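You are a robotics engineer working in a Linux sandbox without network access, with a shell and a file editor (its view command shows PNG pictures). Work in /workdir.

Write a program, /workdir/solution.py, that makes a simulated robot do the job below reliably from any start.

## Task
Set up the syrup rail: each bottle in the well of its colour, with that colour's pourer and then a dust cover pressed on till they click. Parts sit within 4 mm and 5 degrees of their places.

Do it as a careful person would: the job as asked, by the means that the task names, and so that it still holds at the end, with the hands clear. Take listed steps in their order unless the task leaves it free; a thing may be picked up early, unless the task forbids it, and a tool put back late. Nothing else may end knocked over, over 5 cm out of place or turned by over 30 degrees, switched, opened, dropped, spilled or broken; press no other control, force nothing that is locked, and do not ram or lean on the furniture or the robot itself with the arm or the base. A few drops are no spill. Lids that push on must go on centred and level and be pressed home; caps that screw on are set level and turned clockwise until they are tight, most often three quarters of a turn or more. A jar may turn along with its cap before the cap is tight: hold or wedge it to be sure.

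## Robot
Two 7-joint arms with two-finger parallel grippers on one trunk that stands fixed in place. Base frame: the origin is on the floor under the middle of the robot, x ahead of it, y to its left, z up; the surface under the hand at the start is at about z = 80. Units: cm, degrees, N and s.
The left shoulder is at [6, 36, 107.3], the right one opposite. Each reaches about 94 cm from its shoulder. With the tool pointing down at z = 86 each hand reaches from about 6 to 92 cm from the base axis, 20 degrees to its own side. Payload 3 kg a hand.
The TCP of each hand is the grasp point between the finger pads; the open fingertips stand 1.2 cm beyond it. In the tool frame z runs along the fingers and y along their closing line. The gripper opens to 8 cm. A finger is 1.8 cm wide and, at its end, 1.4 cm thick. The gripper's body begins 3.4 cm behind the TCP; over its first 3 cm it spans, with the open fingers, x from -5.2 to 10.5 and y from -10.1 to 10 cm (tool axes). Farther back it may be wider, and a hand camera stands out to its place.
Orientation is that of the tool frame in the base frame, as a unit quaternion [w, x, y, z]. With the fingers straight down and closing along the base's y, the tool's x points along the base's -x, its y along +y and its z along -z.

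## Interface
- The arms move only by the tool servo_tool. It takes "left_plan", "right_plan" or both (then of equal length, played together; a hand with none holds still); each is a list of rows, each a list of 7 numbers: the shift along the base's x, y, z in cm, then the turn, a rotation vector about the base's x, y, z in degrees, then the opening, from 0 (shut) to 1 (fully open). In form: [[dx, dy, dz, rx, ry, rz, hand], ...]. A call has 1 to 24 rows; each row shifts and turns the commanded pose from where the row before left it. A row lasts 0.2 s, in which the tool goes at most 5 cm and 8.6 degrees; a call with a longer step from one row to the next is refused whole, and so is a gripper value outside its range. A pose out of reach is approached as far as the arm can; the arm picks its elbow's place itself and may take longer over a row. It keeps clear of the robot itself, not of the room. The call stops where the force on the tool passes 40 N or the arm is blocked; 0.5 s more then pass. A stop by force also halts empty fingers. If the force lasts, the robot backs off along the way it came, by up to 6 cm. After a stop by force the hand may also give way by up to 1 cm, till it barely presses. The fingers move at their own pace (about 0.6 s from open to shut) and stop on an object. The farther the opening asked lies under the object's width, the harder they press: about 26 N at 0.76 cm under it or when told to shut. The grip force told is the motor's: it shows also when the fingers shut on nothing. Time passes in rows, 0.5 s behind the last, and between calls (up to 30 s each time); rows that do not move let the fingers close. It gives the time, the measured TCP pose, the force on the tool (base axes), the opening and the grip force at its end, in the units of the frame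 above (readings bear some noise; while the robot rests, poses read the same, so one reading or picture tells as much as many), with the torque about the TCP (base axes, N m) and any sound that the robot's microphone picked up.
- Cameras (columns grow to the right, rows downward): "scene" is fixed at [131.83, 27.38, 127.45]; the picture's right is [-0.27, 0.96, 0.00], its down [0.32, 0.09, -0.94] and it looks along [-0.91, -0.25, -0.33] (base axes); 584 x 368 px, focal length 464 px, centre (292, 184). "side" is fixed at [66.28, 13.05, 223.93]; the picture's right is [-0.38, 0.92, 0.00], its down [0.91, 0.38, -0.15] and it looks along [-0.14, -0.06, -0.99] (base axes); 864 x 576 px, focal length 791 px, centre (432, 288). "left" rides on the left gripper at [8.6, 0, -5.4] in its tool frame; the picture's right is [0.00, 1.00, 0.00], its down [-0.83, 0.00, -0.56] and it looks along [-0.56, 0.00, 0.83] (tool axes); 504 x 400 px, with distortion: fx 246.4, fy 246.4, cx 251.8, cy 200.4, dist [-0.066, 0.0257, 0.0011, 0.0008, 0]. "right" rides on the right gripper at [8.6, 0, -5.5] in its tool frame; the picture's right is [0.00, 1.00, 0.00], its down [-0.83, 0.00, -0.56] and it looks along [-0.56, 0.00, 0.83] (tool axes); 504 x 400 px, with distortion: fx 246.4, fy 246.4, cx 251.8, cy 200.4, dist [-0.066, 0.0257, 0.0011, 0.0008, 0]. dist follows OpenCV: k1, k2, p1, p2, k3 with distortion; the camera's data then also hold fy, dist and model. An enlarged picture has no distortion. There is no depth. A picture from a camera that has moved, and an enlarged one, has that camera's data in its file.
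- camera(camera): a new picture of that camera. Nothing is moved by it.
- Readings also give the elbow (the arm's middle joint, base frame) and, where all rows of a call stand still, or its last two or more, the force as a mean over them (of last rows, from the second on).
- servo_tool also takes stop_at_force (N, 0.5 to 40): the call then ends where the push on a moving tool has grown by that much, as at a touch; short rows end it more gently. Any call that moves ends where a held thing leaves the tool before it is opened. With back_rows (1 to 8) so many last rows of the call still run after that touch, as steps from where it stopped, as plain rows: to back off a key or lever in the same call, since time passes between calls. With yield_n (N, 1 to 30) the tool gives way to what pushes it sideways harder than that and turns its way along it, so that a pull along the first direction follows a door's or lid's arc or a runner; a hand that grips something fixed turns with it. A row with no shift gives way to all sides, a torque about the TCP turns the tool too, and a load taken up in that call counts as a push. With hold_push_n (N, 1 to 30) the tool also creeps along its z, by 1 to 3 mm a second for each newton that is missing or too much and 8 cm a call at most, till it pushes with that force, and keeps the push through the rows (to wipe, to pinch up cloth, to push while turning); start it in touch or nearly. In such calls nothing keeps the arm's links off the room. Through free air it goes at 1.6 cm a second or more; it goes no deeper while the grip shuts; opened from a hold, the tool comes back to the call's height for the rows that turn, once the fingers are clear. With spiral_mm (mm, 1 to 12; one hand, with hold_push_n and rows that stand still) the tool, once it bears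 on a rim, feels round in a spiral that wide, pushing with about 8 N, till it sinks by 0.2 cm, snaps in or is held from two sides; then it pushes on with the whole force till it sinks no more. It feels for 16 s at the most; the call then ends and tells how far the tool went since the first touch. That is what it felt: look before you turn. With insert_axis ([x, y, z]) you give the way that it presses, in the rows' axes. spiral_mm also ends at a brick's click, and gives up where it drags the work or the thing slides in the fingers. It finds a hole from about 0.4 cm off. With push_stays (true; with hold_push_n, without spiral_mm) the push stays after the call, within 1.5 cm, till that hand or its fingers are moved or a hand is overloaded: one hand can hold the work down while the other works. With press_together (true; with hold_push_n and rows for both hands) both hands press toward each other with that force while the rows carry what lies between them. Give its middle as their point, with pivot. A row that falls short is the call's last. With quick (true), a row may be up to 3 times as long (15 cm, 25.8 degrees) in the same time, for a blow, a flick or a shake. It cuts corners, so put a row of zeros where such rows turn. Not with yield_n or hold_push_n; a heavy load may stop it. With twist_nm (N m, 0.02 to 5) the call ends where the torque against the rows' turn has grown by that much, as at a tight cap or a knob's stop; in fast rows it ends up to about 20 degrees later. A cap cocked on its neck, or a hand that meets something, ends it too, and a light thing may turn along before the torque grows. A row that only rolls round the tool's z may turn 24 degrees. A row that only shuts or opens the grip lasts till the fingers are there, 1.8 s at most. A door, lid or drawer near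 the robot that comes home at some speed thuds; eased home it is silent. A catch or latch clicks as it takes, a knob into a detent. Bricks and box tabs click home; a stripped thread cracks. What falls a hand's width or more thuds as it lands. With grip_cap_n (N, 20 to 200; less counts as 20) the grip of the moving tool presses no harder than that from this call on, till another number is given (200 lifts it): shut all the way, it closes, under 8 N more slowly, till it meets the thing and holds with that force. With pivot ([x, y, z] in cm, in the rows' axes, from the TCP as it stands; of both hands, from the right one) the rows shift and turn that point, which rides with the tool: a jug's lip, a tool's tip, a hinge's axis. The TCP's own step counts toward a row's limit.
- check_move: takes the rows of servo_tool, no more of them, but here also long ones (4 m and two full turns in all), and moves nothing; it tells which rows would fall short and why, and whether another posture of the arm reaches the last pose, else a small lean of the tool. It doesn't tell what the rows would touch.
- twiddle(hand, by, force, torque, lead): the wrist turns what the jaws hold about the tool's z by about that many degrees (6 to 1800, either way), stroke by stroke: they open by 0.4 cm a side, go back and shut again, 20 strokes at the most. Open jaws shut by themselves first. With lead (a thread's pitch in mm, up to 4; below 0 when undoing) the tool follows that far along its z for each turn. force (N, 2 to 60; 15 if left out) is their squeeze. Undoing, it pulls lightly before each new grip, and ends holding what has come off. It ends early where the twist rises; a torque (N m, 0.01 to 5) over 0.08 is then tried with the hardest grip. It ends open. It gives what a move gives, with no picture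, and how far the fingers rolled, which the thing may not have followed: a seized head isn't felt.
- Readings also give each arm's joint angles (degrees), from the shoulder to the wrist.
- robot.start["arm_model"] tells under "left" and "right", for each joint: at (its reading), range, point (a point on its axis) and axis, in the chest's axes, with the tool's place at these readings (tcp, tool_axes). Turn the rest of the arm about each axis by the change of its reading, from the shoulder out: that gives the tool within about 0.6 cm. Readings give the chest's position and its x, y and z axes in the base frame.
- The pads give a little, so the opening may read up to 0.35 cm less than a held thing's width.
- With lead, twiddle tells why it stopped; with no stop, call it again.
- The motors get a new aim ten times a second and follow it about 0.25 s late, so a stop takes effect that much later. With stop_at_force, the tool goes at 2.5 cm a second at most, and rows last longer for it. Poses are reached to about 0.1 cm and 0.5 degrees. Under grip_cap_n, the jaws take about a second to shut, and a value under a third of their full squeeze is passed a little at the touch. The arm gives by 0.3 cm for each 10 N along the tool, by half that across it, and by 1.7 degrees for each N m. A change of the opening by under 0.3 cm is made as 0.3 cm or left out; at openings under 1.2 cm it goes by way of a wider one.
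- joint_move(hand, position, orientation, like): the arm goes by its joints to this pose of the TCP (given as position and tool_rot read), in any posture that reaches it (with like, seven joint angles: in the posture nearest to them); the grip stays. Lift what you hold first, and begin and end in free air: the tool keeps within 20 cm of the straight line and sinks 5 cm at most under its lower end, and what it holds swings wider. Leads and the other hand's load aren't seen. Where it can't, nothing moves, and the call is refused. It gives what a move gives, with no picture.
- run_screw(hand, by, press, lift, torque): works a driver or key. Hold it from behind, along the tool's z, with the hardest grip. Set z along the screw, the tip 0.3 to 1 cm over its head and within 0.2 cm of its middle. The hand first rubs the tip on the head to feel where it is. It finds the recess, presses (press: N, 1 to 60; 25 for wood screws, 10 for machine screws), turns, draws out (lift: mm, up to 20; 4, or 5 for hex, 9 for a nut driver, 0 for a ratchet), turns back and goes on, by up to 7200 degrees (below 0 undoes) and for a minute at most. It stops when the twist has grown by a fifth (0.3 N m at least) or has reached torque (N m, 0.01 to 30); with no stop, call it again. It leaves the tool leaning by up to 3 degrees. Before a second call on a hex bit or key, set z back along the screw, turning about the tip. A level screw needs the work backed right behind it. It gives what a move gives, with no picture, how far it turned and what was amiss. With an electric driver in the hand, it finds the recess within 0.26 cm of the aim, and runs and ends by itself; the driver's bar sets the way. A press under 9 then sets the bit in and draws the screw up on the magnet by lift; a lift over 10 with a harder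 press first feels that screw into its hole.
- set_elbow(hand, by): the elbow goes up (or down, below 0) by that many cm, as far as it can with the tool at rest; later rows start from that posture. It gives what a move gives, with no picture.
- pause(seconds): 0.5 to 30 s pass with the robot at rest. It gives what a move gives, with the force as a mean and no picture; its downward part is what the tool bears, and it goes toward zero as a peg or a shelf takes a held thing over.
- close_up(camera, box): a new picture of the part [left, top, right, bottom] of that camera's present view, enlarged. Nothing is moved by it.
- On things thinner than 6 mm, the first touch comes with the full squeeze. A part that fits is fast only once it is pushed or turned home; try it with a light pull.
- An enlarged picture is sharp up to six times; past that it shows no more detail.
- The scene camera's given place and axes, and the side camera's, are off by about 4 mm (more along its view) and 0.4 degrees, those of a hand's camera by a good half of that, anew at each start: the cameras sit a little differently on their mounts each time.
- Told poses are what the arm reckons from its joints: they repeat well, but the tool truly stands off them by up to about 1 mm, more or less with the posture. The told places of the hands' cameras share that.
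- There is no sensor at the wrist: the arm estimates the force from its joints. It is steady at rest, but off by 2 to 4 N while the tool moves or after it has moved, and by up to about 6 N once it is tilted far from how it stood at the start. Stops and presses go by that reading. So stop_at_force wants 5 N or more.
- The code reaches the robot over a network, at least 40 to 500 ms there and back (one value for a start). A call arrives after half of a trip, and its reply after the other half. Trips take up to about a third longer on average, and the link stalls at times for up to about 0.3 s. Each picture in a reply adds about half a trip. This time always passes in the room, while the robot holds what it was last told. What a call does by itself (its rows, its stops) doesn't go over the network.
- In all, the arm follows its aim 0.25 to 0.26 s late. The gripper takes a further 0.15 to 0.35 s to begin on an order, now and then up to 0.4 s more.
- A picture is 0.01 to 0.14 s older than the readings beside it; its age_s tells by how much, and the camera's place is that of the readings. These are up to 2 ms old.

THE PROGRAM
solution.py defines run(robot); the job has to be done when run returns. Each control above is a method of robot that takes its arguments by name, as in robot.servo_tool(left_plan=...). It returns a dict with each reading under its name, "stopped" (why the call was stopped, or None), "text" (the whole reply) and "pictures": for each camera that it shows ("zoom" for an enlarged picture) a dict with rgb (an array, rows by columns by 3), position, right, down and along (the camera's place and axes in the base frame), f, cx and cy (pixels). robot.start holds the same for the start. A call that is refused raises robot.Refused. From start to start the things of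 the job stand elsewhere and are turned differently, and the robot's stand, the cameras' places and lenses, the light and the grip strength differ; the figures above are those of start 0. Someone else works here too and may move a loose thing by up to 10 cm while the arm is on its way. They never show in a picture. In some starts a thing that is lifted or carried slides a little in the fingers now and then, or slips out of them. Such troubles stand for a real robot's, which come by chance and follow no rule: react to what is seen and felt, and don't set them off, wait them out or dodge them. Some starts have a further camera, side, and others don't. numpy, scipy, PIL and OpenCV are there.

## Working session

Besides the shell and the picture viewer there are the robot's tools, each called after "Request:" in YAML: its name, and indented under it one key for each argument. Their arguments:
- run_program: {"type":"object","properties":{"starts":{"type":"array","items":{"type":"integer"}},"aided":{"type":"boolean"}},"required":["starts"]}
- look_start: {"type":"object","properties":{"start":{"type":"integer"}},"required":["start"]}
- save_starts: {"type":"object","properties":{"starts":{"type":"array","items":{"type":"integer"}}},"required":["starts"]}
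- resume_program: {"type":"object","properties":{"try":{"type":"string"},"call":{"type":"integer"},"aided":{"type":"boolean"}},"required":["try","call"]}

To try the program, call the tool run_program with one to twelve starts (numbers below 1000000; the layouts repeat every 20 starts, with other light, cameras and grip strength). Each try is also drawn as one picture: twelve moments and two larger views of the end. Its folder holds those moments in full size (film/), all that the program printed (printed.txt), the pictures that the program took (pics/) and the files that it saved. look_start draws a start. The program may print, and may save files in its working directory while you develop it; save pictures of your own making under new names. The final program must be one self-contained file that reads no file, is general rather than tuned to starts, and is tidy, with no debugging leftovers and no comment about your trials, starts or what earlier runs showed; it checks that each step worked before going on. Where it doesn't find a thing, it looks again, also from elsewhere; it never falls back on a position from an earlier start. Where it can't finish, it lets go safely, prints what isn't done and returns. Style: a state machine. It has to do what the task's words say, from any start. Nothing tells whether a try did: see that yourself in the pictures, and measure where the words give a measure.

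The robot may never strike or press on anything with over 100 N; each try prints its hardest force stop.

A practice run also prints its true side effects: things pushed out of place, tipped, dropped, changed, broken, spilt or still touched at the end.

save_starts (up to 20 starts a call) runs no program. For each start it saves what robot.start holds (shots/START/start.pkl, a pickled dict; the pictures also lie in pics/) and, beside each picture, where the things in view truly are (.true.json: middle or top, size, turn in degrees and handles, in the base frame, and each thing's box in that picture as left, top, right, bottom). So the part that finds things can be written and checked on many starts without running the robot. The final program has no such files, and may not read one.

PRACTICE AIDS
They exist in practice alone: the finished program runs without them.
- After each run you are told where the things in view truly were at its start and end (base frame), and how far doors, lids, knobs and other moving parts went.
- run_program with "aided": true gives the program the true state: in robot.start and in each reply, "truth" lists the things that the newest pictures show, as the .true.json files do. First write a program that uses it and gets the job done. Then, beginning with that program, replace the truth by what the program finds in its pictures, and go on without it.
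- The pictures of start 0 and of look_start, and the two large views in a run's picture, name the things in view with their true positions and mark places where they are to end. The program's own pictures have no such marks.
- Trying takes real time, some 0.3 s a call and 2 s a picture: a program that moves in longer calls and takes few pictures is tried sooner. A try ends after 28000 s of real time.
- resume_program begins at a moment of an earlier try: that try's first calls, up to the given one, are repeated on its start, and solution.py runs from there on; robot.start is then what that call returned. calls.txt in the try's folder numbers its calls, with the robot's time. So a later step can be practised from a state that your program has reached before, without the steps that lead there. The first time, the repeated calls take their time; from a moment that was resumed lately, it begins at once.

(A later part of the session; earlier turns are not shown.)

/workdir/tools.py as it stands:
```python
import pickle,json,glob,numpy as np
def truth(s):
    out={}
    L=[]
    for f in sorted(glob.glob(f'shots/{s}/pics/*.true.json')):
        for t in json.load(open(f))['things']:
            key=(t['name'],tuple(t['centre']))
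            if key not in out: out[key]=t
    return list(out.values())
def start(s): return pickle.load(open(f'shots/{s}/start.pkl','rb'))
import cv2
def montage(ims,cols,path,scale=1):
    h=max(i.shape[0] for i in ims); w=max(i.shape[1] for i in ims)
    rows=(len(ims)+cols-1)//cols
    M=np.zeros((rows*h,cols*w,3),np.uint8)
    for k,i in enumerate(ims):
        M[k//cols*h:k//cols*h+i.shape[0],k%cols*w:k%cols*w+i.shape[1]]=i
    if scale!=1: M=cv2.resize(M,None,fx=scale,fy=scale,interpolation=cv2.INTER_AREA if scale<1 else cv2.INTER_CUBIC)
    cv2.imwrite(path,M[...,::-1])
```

View /workdir/v/r.png

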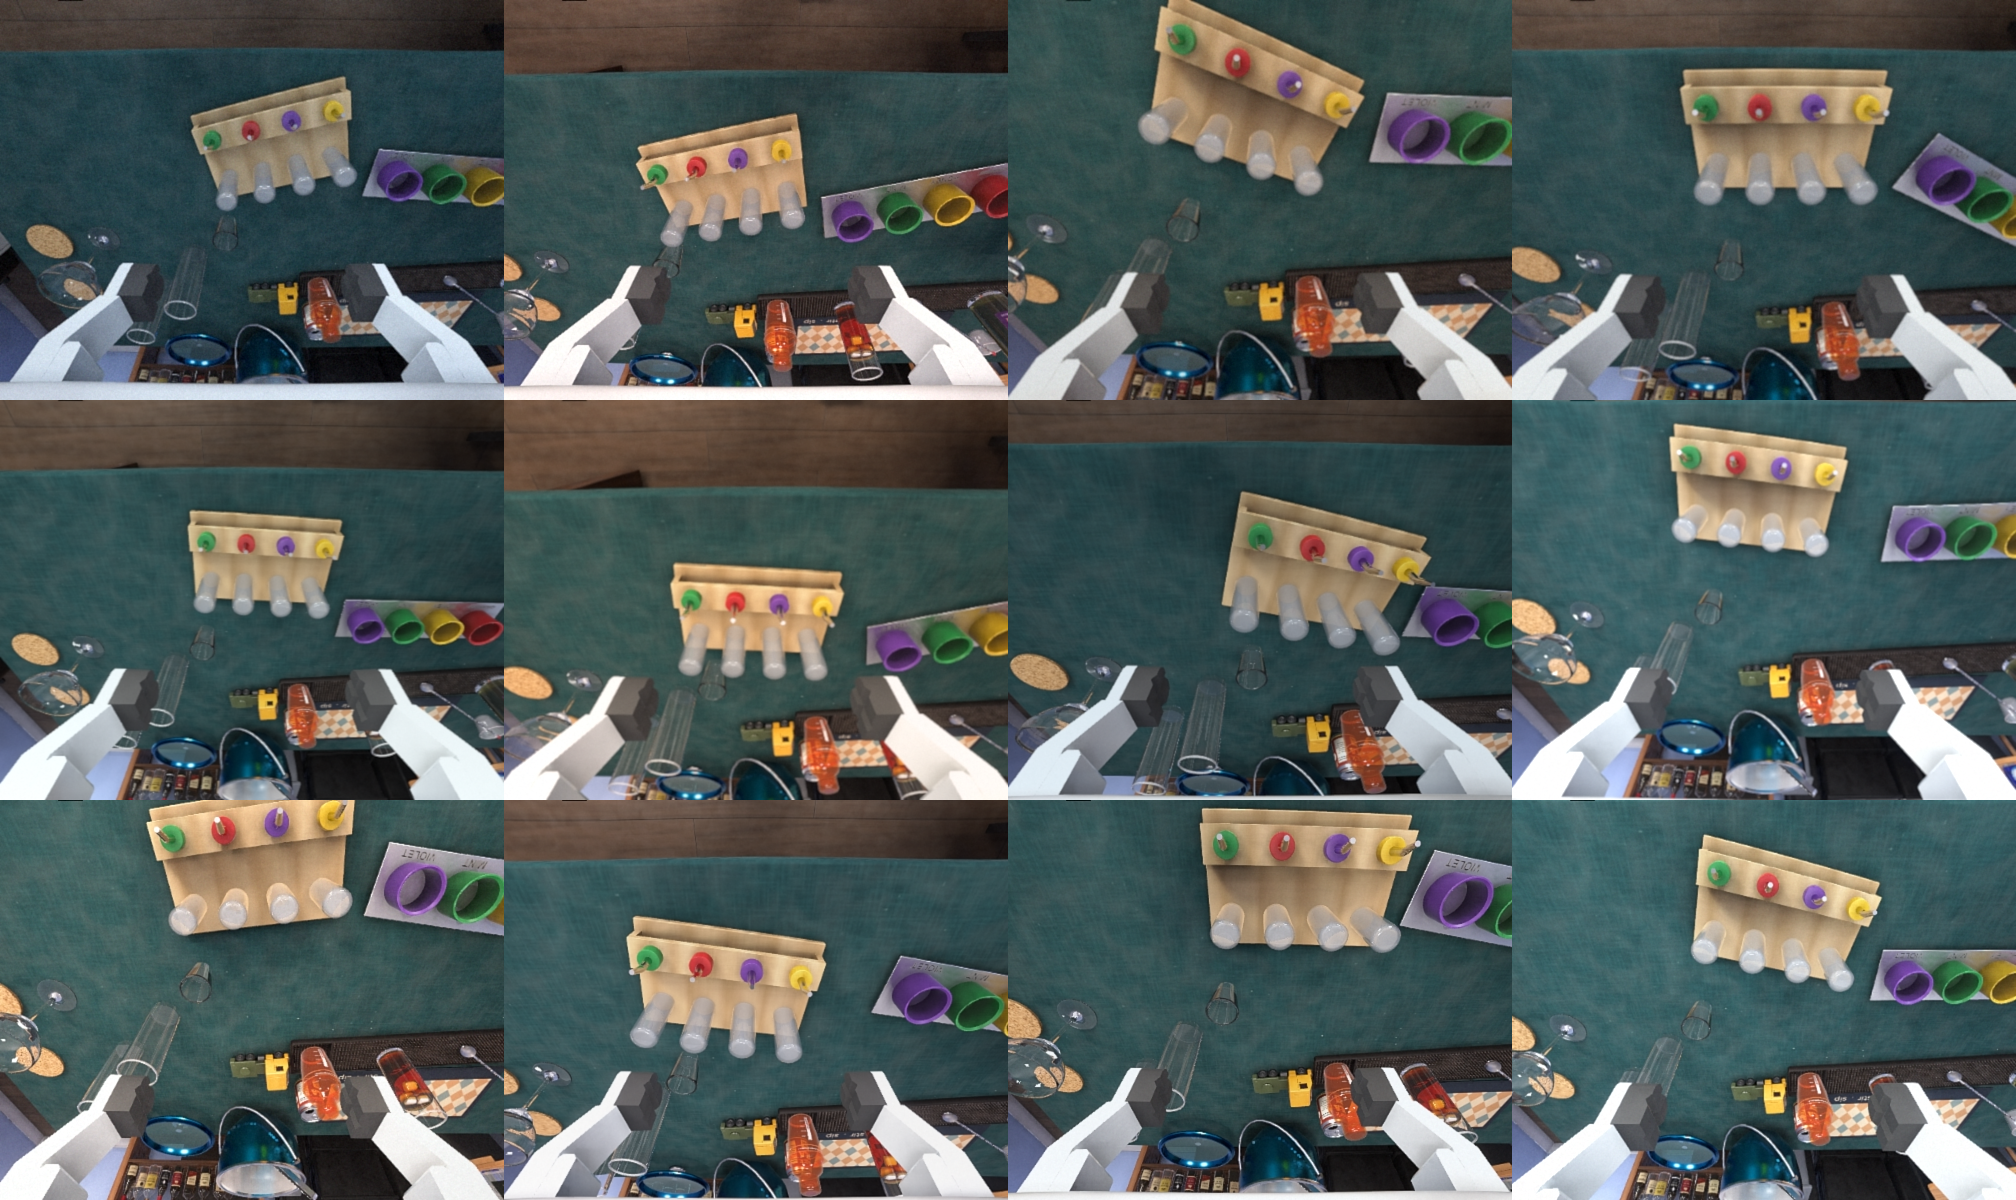

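View /workdir/v/l.png

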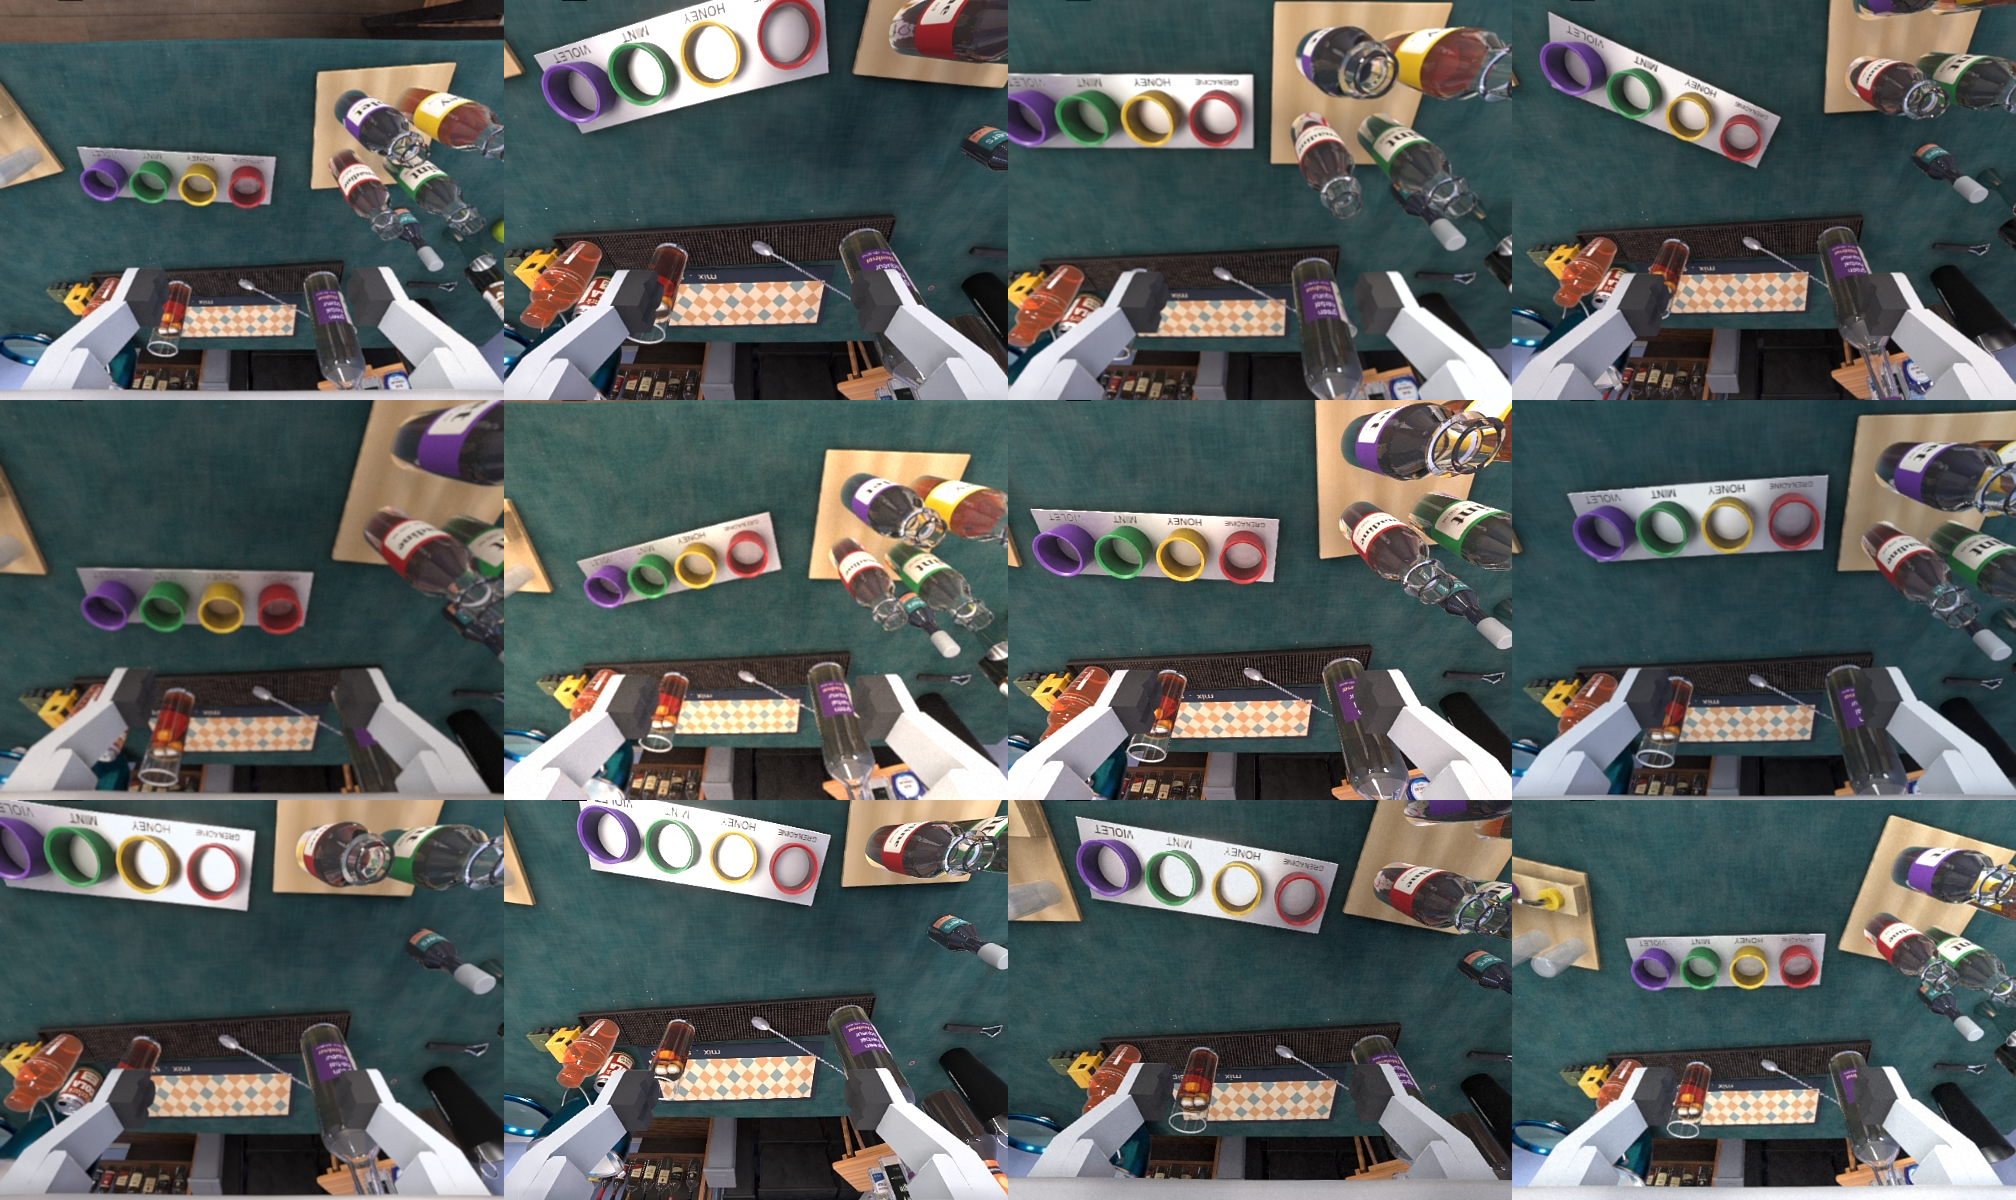

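View /workdir/v/s.png

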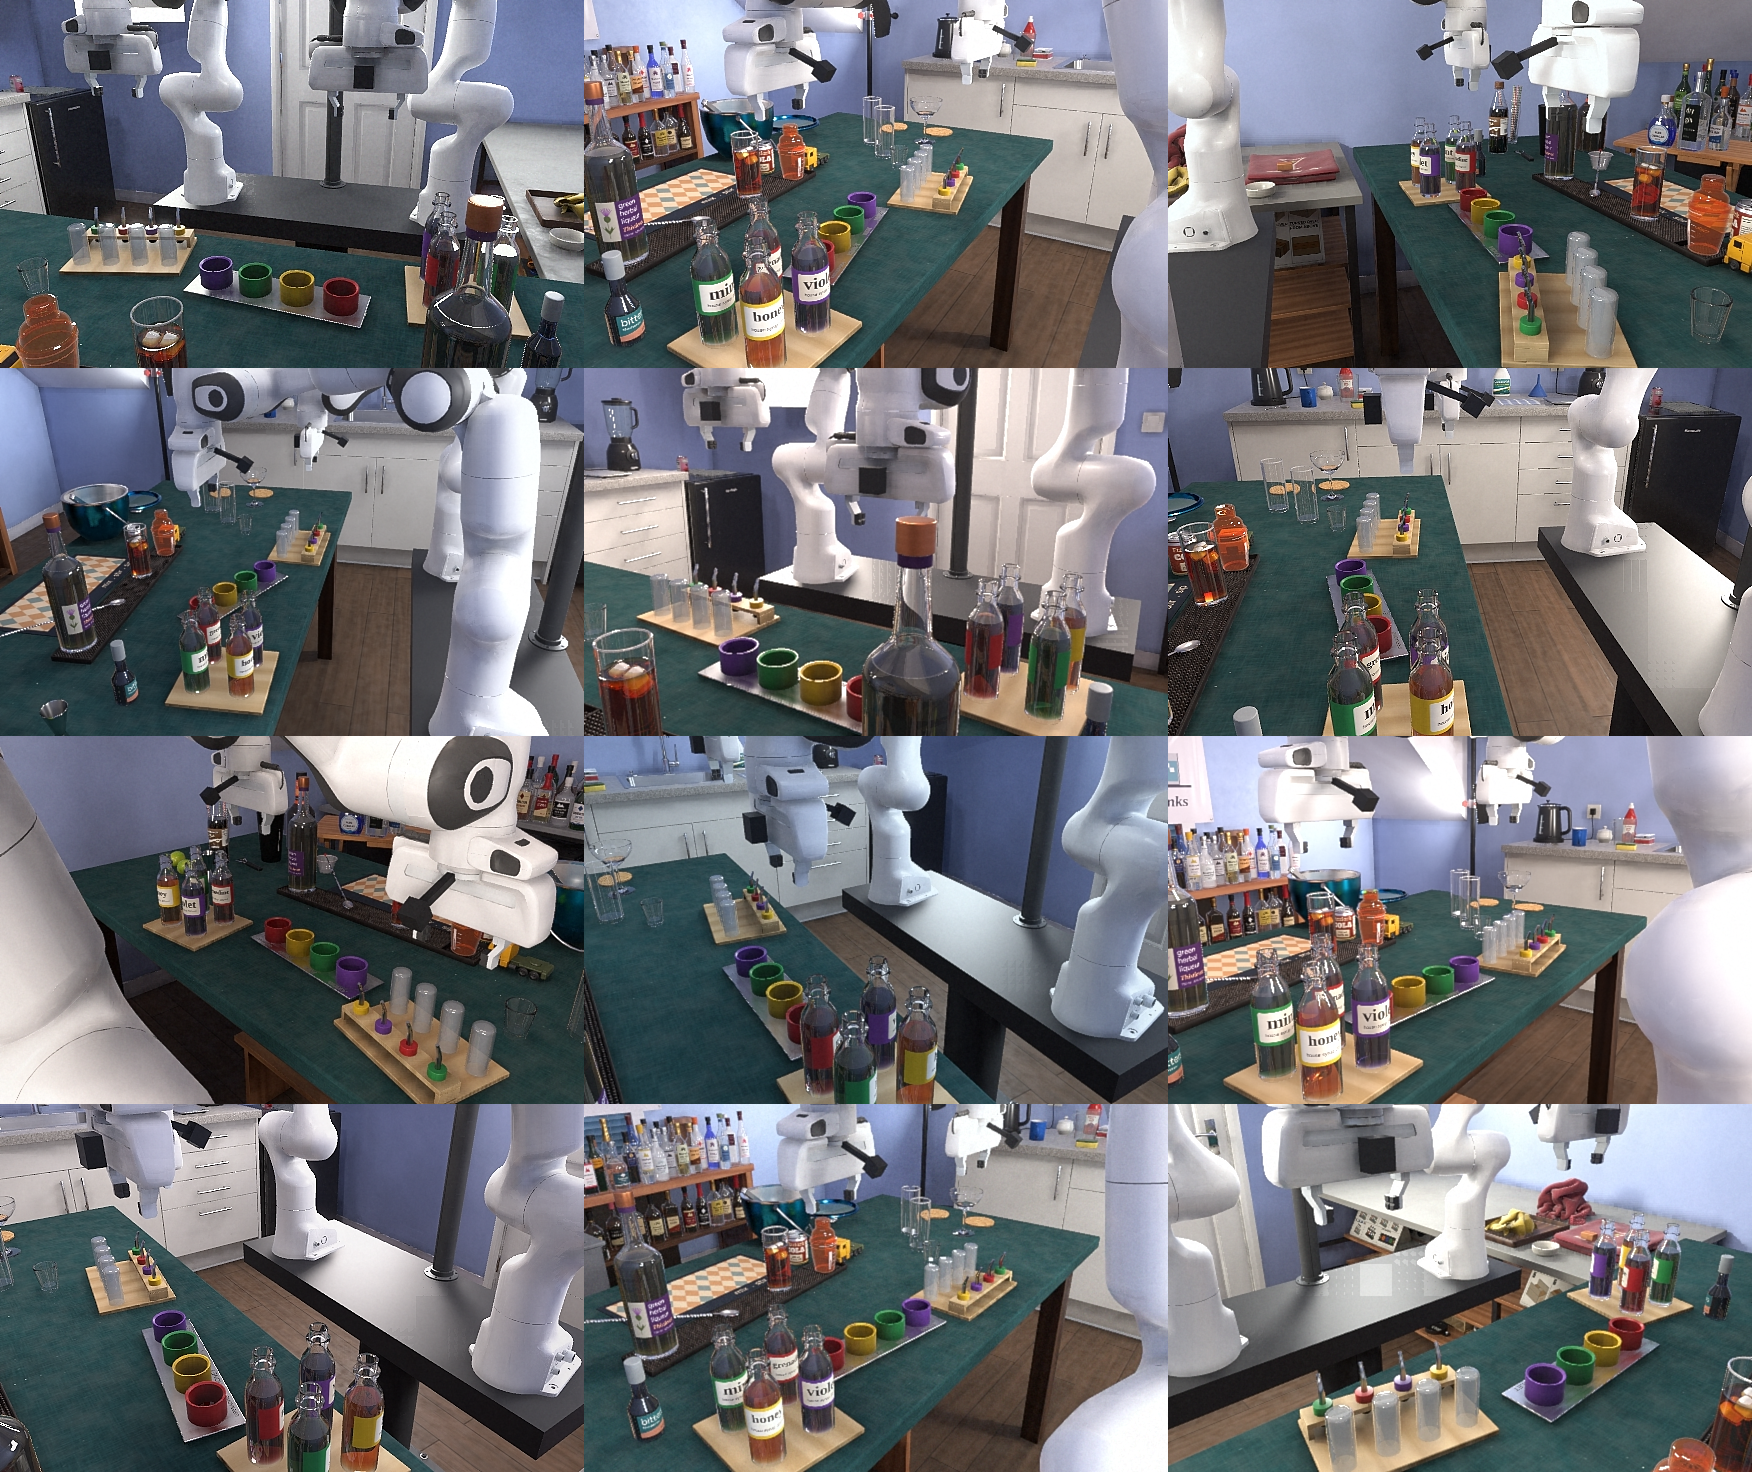

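Request:
look_start:
  start: 4

```text
t: 0.0
left_position: [57.96, 14.13, 105.03]
left_tool_rot: [0.0, 0.002, 1.0, 0.001]
left_ft_force: [0.0, 0.0, 0.0]
left_wrist_torque: [0.0, 0.0, 0.0]
left_finger_gap: 8.0
left_gripper_force: 0.1
left_joint angles: [18.0, 3.8, 4.9, 117.0, -0.5, 59.2, 23.0]
left_elbow: [15.62, 32.08, 138.3]
right_position: [46.23, -28.44, 114.37]
right_tool_rot: [0.0, 0.0, 1.0, 0.0]
right_ft_force: [0.0, 0.0, 0.0]
right_wrist_torque: [0.0, 0.0, 0.0]
right_finger_gap: 8.0
right_gripper_force: 0.1
right_joint angles: [5.0, -27.0, 4.9, 135.0, 2.4, 71.9, 8.6]
right_elbow: [-1.01, -35.91, 139.19]
chest position: [0.0, 0.01, 107.3]
chest axes: [[1.0, -0.0002, 0.0], [0.0002, 1.0, 0.0], [0.0, 0.0, 1.0]]
pictures: runs/002_start4/pics/000_scene.png, runs/002_start4/pics/000_right.png, runs/002_start4/pics/000_left.png, runs/002_start4/pics/000_side.png
```

View /workdir/runs/002_start4/pics/000_side.png

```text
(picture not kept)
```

View /workdir/runs/002_start4/pics/000_scene.png

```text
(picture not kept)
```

```bash
cd /workdir; cat > lib.py <<'E'
import numpy as np, cv2, pickle, json
from scipy.spatial.transform import Rotation as Rot
DOWN = Rot.from_quat([0,1,0,0])
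def rot_of(q): return Rot.from_quat([q[1],q[2],q[3],q[0]])
def yawed(y, pitch=0): return Rot.from_euler('z',y,degrees=True)*Rot.from_euler('y',pitch,degrees=True)*DOWN
def project(p,X):
    d=np.asarray(X,float)-p['position']
    z=d@np.asarray(p['along']); x=d@np.asarray(p['right'])/z; y=d@np.asarray(p['down'])/z
    if 'dist' in p and p['dist'] is not None:
        k1,k2,p1,p2,k3=p['dist']; r=x*x+y*y; g=1+k1*r+k2*r*r+k3*r**3
        x,y=x*g+2*p1*x*y+p2*(r+2*x*x), y*g+p1*(r+2*y*y)+2*p2*x*y
    return np.stack([p['cx']+p['f']*x,p['cy']+p.get('fy',p['f'])*y],-1)
class R:
    def __init__(s,robot):
        s.r=robot; s.last=robot.start; s.n=0
        s.open={h:min(1,robot.start[h+'_finger_gap']/8) for h in('left','right')}
    def pos(s,h): return np.array(s.last[h+'_position'],float)
    def rot(s,h): return rot_of(s.last[h+'_tool_rot'])
    def rows(s,h,p,r=None,o=None,step=4.,turn=8.,n=None):
        d=np.asarray(p,float)-s.pos(h)
        w=np.zeros(3) if r is None else (r*s.rot(h).inv()).as_rotvec(degrees=True)
        if o is not None: s.open[h]=o
        n=n or int(max(1,np.ceil(np.linalg.norm(d)/step),np.ceil(np.linalg.norm(w)/turn)))
        return [[*map(float,d/n),*map(float,w/n),float(s.open[h])]]*n
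    def go(s,h,p,r=None,o=None,step=4.,turn=8.,n=None,hold=0,**kw):
        rows=s.rows(h,p,r,o,step,turn,n)+[[0,0,0,0,0,0,float(s.open[h])]]*hold
        for i in range(0,len(rows),24):
            s.last=s.r.servo_tool(**{h+'_plan':rows[i:i+24]},**kw)
            if s.last['stopped']: print('STOP',s.last['stopped']); break
        return s.last
    def zoom(s,cam,X,rad,name=None,p=None):
        p=p or s.r.camera(camera=cam)['pictures'][cam]
        c=project(p,X); r=rad*p['f']/((np.asarray(X)-p['position'])@p['along'])
        H,W=p['rgb'].shape[:2]
        box=[int(max(0,c[0]-r)),int(max(0,c[1]-r)),int(min(W,c[0]+r)),int(min(H,c[1]+r))]
        z=s.r.close_up(camera=cam,box=box)['pictures']['zoom']
        print('zoom',name,box,z['rgb'].shape,{k:v for k,v in z.items() if k!='rgb'})
        if name: cv2.imwrite(name+'.png',z['rgb'][...,::-1]); pickle.dump(z,open(name+'.pkl','wb'))
        return z
def things(rep,name): return [t for t in rep['truth'] if name in t['name']]
E
cat > e1.py <<'E'
def run(robot):
    r=R(robot); st=robot.start
    print(st['truth'])
    P=np.array(things(st,'red pourer')[0]['centre'])
    B=np.array(things(st,'violet syrup')[0]['centre'])
    W=np.array(things(st,'syrup rail')[0]['centre'])
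    r.zoom('scene',P,8,'z_scene_p',st['pictures']['scene'])
    r.zoom('scene',B,12,'z_scene_b',st['pictures']['scene'])
    rep=r.go('right',P+[0,0,12],yawed(0))
    print(rep['text']); print(rep.keys(), rep['pictures'].keys())
    r.zoom('right',P,5,'z_p1')
    r.go('right',P+[-8,0,10],yawed(0,-35))
    r.zoom('right',P,5,'z_p2')
    r.zoom('right',P+[8,0,0],7,'z_c2')
    r.go('right',P+[-8,0,20],yawed(0))
    r.go('left',B+[0,0,20],yawed(0))
    r.zoom('left',B+[0,0,8],4,'z_b1')
    r.go('left',B+[8.6,0,20],yawed(0))
    r.zoom('left',B+[0,0,8],4,'z_b2')
    r.go('left',W+[0,0,26],yawed(0))
    r.go('left',W+[0,0,14],yawed(0))
    r.zoom('left',W,8,'z_w')
E
cat lib.py e1.py > solution.py
```

```text
(no output)
```

Request:
run_program:
  starts: [11]
  aided: true

```text
start 11: the program ran to its end; ended at 18 s after 21 calls; force stops 0; side effects: none; picture: runs/003_start11/film.png
truly, at the start (base frame, cm): syrup rail middle [65.7, 8.6, 82.3], turned -89.0 degrees; grenadine syrup bottle middle [59.4, 33.4, 89.6], turned -94.0 degrees; honey syrup bottle middle [52.5, 44.1, 89.6], turned -114.0 degrees; mint syrup bottle middle [61.3, 42.2, 89.6], turned -97.0 degrees; violet syrup bottle middle [50.6, 35.3, 89.6], turned -106.0 degrees; red pourer middle [51.4, -26.4, 85.3], turned -103.0 degrees; clear dust cover middle [62.4, -16.6, 84.9], turned -103.0 degrees; yellow pourer middle [54.1, -14.7, 85.3], turned -103.0 degrees; clear dust cover middle [61.0, -22.4, 84.9], turned -103.0 degrees; green pourer middle [50.0, -32.2, 85.3], turned -103.0 degrees; clear dust cover middle [59.7, -28.3, 84.9], turned -103.0 degrees; purple pourer middle [52.7, -20.5, 85.3], turned -103.0 degrees; clear dust cover middle [58.3, -34.1,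 84.9], turned -103.0 degrees; pourer board middle [56.5, -24.4, 81.7], turned -103.0 degrees; shot glass middle [73.0, -38.0, 83.0], turned -90.0 degrees; syrup bottle board middle [56.0, 38.7, 80.4], turned -102.0 degrees
truly, at the end (base frame, cm): syrup rail middle [65.7, 8.6, 82.3], turned -89.0 degrees; grenadine syrup bottle middle [59.4, 33.4, 89.6], turned -94.0 degrees; honey syrup bottle middle [52.5, 44.1, 89.6], turned -114.0 degrees; mint syrup bottle middle [61.3, 42.2, 89.6], turned -97.0 degrees; violet syrup bottle middle [50.6, 35.3, 89.6], turned -106.0 degrees; red pourer middle [51.4, -26.4, 85.3], turned -103.0 degrees; clear dust cover middle [62.4, -16.6, 84.9], turned -103.0 degrees; yellow pourer middle [54.1, -14.7, 85.3], turned -103.0 degrees; clear dust cover middle [61.0, -22.4, 84.9], turned -103.0 degrees; green pourer middle [50.0, -32.2, 85.3], turned -103.0 degrees; clear dust cover middle [59.7, -28.3, 84.9], turned -103.0 degrees; purple pourer middle [52.7, -20.5, 85.3], turned -103.0 degrees; clear dust cover middle [58.3, -34.1, 84.9], turned -103.0 degrees; pourer board middle [56.5, -24.4, 81.7], turned -103.0 degrees; ice cube middle [92.0, 1.2, 91.7], turned -91.0 degrees; ice cube middle [92.3, -1.0, 91.7], turned -94.0 degrees
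torque: [-0.2, -0.14, 0.18]
right_finger_gap: 8.0
right_gripper_force: 0.1
right_joint angles: [6.0, -6.3, 6.0, 141.8, 0.9, 44.4, 11.2]
right_elbow: [10.6, -34.69, 139.59]
right joints allow a turn about the tool's z of: [110.0, -220.0]
chest position: [-0.01, -0.0, 107.31]
chest axes: [[1.0, 0.0, 0.0001], [0.0, 1.0, 0.0], [-0.0001, 0.0, 1.0]]
dict_keys(['stopped', 'text', 't', 'left_position', 'left_tool_rot', 'left_ft_force', 'left_wrist_torque', 'left_finger_gap', 'left_gripper_force', 'left_joint angles', 'left_elbow', 'right_position', 'right_tool_rot', 'right_ft_force', 'right_wrist_torque', 'right_finger_gap', 'right_gripper_force', 'right_joint angles', 'right_elbow', "right joints allow a turn about the tool's z of", 'chest position', 'chest axes', 'truth', 'pictures']) dict_keys([])
zoom z_p1 [187, 101, 316, 230] (396, 504, 3) {'position': array([ 42.85, -26.44, 102.64]), 'right': array([-1.4e-03,  1.0e+00, -7.0e-04]), 'down': array([0.8266, 0.0015, 0.5629]), 'along': array([ 5.629e-01,  1.000e-04, -8.266e-01]), 'f': 744.9, 'cx': 253.0, 'cy': 305.5, 'age_s': 0.11}
zoom z_p2 [190, 108, 312, 230] (396, 504, 3) {'position': array([ 33.41, -26.37,  94.84]), 'right': array([1.0e-04, 1.0e+00, 2.5e-03]), 'down': array([ 0.3565, -0.0024,  0.9343]), 'along': array([ 9.343e-01,  7.000e-04, -3.565e-01]), 'f': 788.9, 'cx': 254.8, 'cy': 300.1, 'age_s': 0.104}
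zoom z_c2 [189, 141, 313, 265] (396, 504, 3) {'position': array([ 33.41, -26.37,  94.84]), 'right': array([1.0e-04, 1.0e+00, 2.6e-03]), 'down': array([ 0.3565, -0.0025,  0.9343]), 'along': array([ 9.343e-01,  7.000e-04, -3.565e-01]), 'f': 779.3, 'cx': 254.7, 'cy': 189.5, 'age_s': 0.122}
zoom z_b1 [200, 114, 303, 217] (396, 504, 3) {'position': array([ 42.  ,  35.34, 115.02]), 'right': array([ 0.0012,  1.    , -0.0021]), 'down': array([8.268e-01, 2.000e-04, 5.626e-01]), 'along': array([ 0.5626, -0.0023, -0.8268]), 'f': 936.0, 'cx': 253.3, 'cy': 332.3, 'age_s': 0.114}
zoom z_b2 [182, 0, 319, 103] (396, 504, 3) {'position': array([ 50.72,  35.29, 115.02]), 'right': array([0.0024, 1.    , 0.0043]), 'down': array([ 0.8259, -0.0044,  0.5636]), 'along': array([ 0.5637,  0.0021, -0.8259]), 'f': 871.8, 'cx': 257.3, 'cy': 741.3, 'age_s': 0.104}
zoom z_w [158, 62, 347, 251] (396, 504, 3) {'position': array([ 57.08,   8.57, 101.66]), 'right': array([-0.001 ,  1.    , -0.0024]), 'down': array([0.8283, 0.0022, 0.5602]), 'along': array([ 0.5602, -0.0014, -0.8283]), 'f': 503.3, 'cx': 250.7, 'cy': 291.1, 'age_s': 0.124}
```

```bash
cd /workdir; ls -R runs/003_start11 | head -60; cat runs/003_start11/calls.txt; head -c 3000 runs/003_start11/printed.txt; python3 -c "
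from tools import *
import glob
fs=sorted(glob.glob('runs/003_start11/**/z_*.png',recursive=True)); print(fs)
montage([cv2.imread(f)[...,::-1] for f in fs],3,'v/z.png')
"
```

```text
runs/003_start11:
calls.txt
film
film.png
pics
printed.txt
solution.py
z_b1.pkl
z_b1.png
z_b2.pkl
z_b2.png
z_c2.pkl
z_c2.png
z_p1.pkl
z_p1.png
z_p2.pkl
z_p2.png
z_scene_b.pkl
z_scene_b.png
z_scene_p.pkl
z_scene_p.png
z_w.pkl
z_w.png

runs/003_start11/film:
00_0s.png
01_0s.png
02_7s.png
03_7s.png
04_7s.png
05_7s.png
06_13s.png
07_13s.png
08_13s.png
09_13s.png
10_18s.png
11_18s.png

runs/003_start11/pics:
000_left.json
000_left.png
000_right.json
000_right.png
000_scene.json
000_scene.png
000_side.json
000_side.png
001_zoom.json
001_zoom.png
002_zoom.json
002_zoom.png
004_right.json
004_right.png
005_zoom.json
005_zoom.png
008_right.json
008_right.png
009_zoom.json
009_zoom.png
010_right.json
1 0.1 s close_up
2 0.4 s close_up
3 1.9 s servo_tool
4 2.1 s camera
5 2.3 s close_up
6 6.9 s servo_tool
7 7.0 s camera
8 7.2 s close_up
9 7.5 s camera
10 7.7 s close_up
11 9.5 s servo_tool
12 11.3 s servo_tool
13 11.6 s camera
14 11.8 s close_up
15 13.1 s servo_tool
16 13.3 s camera
17 13.5 s close_up
18 15.6 s servo_tool
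19 17.1 s servo_tool
20 17.2 s camera
21 17.5 s close_up
[{'name': 'syrup rail', 'centre': [65.7, 8.6, 82.3], 'size': [33.0, 9.6, 4.6], 'yaw': -89.0, 'tilt': 0, 'foot_top_z': [80.0, 84.6]}, {'name': 'grenadine syrup bottle', 'centre': [59.4, 33.4, 89.6], 'size': [5.0, 5.0, 17.5], 'yaw': -94.0, 'tilt': 0, 'foot_top_z': [80.9, 98.4]}, {'name': 'honey syrup bottle', 'centre': [52.5, 44.1, 89.6], 'size': [5.0, 5.0, 17.5], 'yaw': -114.0, 'tilt': 0, 'foot_top_z': [80.9, 98.4]}, {'name': 'mint syrup bottle', 'centre': [61.3, 42.2, 89.6], 'size': [5.0, 5.0, 17.5], 'yaw': -97.0, 'tilt': 0, 'foot_top_z': [80.9, 98.4]}, {'name': 'violet syrup bottle', 'centre': [50.6, 35.3, 89.6], 'size': [5.0, 5.0, 17.5], 'yaw': -106.0, 'tilt': 0, 'foot_top_z': [80.9, 98.4]}, {'name': 'red pourer', 'centre': [51.4, -26.4, 85.3], 'size': [2.7, 2.7, 7.9], 'yaw': -103.0, 'tilt': 0, 'foot_top_z': [81.3, 89.2]}, {'name': 'clear dust cover', 'centre': [62.4, -16.6, 84.9], 'size': [3.4, 3.4, 8.1], 'yaw': -103.0, 'tilt': 0, 'foot_top_z': [80.9, 89.0]}, {'name': 'yellow pourer', 'centre': [54.1, -14.7, 85.3], 'size': [2.7, 2.7, 7.9], 'yaw': -103.0, 'tilt': 0, 'foot_top_z': [81.3, 89.2]}, {'name': 'clear dust cover', 'centre': [61.0, -22.4, 84.9], 'size': [3.4, 3.4, 8.1], 'yaw': -103.0, 'tilt': 0, 'foot_top_z': [80.9, 89.0]}, {'name': 'green pourer', 'centre': [50.0, -32.2, 85.3], 'size': [2.7, 2.7, 7.9], 'yaw': -103.0, 'tilt': 0, 'foot_top_z': [81.3, 89.2]}, {'name': 'clear dust cover', 'centre': [59.7, -28.3, 84.9], 'size': [3.4, 3.4, 8.1], 'yaw': -103.0, 'tilt': 0, 'foot_top_z': [80.9, 89.0]}, {'name': 'purple pourer', 'centre': [52.7, -20.5, 85.3], 'size': [2.7, 2.7, 7.9], 'yaw': -103.0, 'tilt': 0, 'foot_top_z': [81.3, 89.2]}, {'name': 'clear dust cover', 'centre': [58.3, -34.1, 84.9], 'size': [3.4, 3.4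, 8.1], 'yaw': -103.0, 'tilt': 0, 'foot_top_z': [80.9, 89.0]}, {'name': 'pourer board', 'centre': [56.5, -24.4, 81.7], 'size': [24.0, 16.0, 3.5], 'yaw': -103.0, 'tilt': 0, 'foot_top_z': [80.0, 83.5]}, {'name': 'shot glass', 'centre': [73.0, -38.0, 83.0], 'size': [5.0, 4.9, 6.0], 'yaw': -90.0, 'tilt': 0, 'foot_top_z': [80.0, 86.0]}, {'name': 'syrup bottle board', 'centre': [56.0, 38.7, 80.4], 'size': [19.0, 19.0, 0.9], 'yaw': -102.0, 'tilt': 0, 'foot_top_z': [80.0, 80.9]}]
zoom z_scene_p [139, 233, 251, 345] (368, 584, 3) {'position': array([105.33, -57.51, 126.89]), 'right': array([0.6782, 0.7349, 0.    ]), 'down': array([ 0.2822, -0.2605, -0.9233]), 'along': array([-0.6785,  0.6262, -0.384 ]), 'f': 1661.0, 'cx': 610.7, 'cy': -161.0, 'age_s': 0.112}
zoom z_scene_b [380, 104, 490, 215] (368, 584, 3) {'position': array([105.33, -57.51, 126.89]), 'right': array([0.6782, 0.7349, 0.    ]), 'down': array([ 0.2822, -0.2605, -0.9233]), 'along': array([-0.6785,  0.6262, -0.384 ]), 'f': 1676.0, 'cx': -182.1, 'cy': 265.2, 'age_s': 0.119}
t: 1.9
left_position: [56.2, 14.93, 113.6]
left_tool_rot: [0.0, 0.0, 1.0, -0.001]
left_ft_force: [1.0, -0.3, 0.1]
left_wrist_torque: [0.0, 0.13, -0.06]
left_finger_gap: 8.0
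left_gripper_force: 0.1
left_joint angle['runs/003_start11/z_b1.png', 'runs/003_start11/z_b2.png', 'runs/003_start11/z_c2.png', 'runs/003_start11/z_p1.png', 'runs/003_start11/z_p2.png', 'runs/003_start11/z_scene_b.png', 'runs/003_start11/z_scene_p.png', 'runs/003_start11/z_w.png']
```

View /workdir/v/z.png

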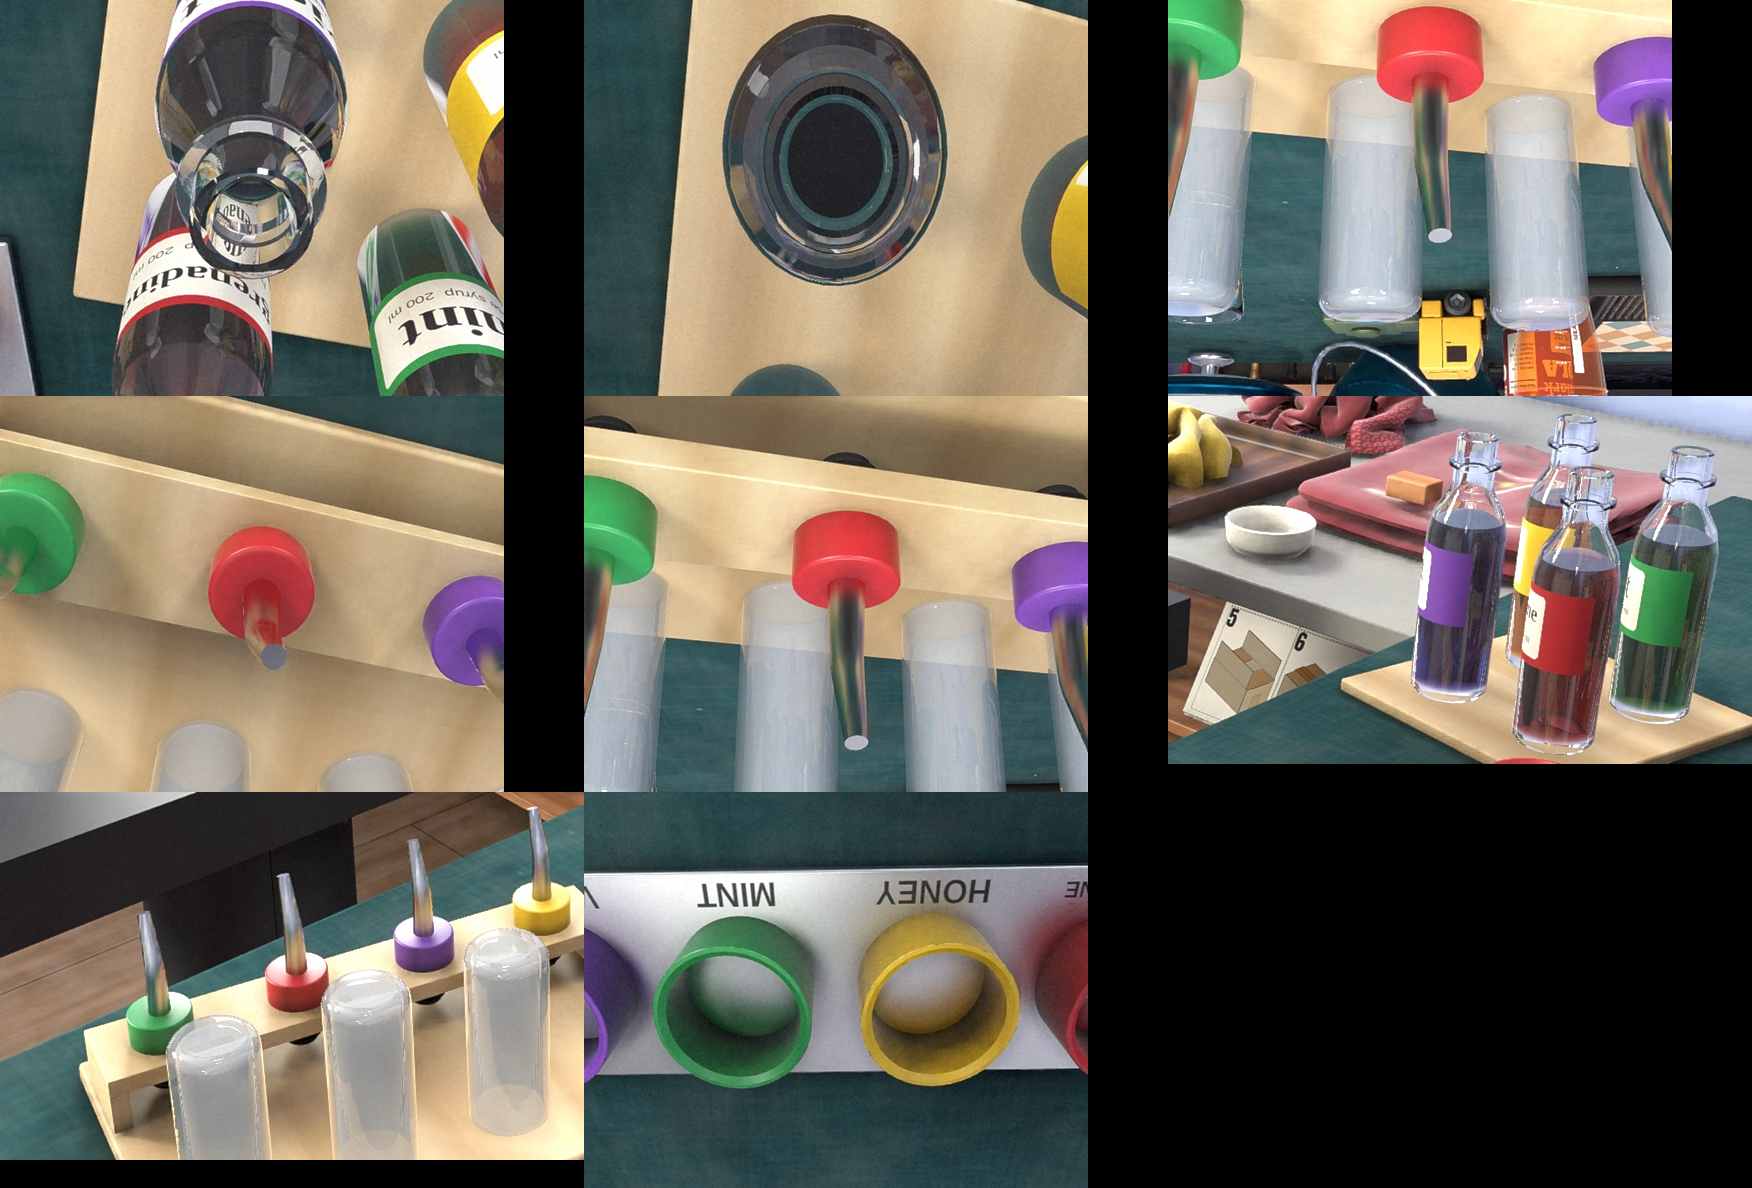

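```bash
cd /workdir; cat >> tools.py <<'E'
from lib import project
def ray(p,uv):
    uv=np.atleast_2d(np.asarray(uv,float))
    x=(uv[:,0]-p['cx'])/p['f']; y=(uv[:,1]-p['cy'])/p.get('fy',p['f'])
    if p.get('dist') is not None:
        n=cv2.undistortPoints(np.stack([x,y],-1)[:,None],np.eye(3),np.array(p['dist'],float))[:,0]; x,y=n.T
    return x[:,None]*np.array(p['right'])+y[:,None]*np.array(p['down'])+np.array(p['along'])
def onz(p,uv,z):
    d=ray(p,uv); return np.array(p['position'])+d*((z-p['position'][2])/d[:,2])[:,None]
def ortho(p,c,z,half,res=0.02):
    g=np.arange(-half,half+1e-6,res)
    X=np.stack([c[0]+g[:,None]+0*g[None],c[1]+g[None]+0*g[:,None],np.full((len(g),len(g)),z)],-1)
    uv=project(p,X).astype(np.float32)
    return cv2.remap(p['rgb'],uv[...,0],uv[...,1],cv2.INTER_LINEAR)
def vert(p,c,half,z0,z1,res=0.02):
    d=np.array(c[:2])-p['position'][:2]; d/=np.linalg.norm(d); s=np.array([d[1],-d[0]])
    g=np.arange(-half,half+1e-6,res); zz=np.arange(z1,z0,-res)
    X=np.zeros((len(zz),len(g),3)); X[...,0]=c[0]+s[0]*g; X[...,1]=c[1]+s[1]*g; X[...,2]=zz[:,None]
    uv=project(p,X).astype(np.float32)
    return cv2.remap(p['rgb'],uv[...,0],uv[...,1],cv2.INTER_LINEAR)
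def grid(im,step):
    im=im.copy(); im[::step,::2]=(0,255,255); im[::2,::step]=(0,255,255); return im
E
python3 -c "
from tools import *
L=lambda n: pickle.load(open('runs/003_start11/'+n+'.pkl','rb'))
a=grid(ortho(L('z_w'),[65.7,8.6],84.6,8),50)
b=grid(vert(L('z_scene_b'),[50.6,35.3],4,80,100,0.025),40)
c=grid(vert(L('z_scene_p'),[51.4,-26.4],3,80,90,0.0125),80)
cv2.imwrite('v/z.png',np.hstack([a[:800],b[:800],c[:800]])[...,::-1])
"
```

```text
(no output)
```

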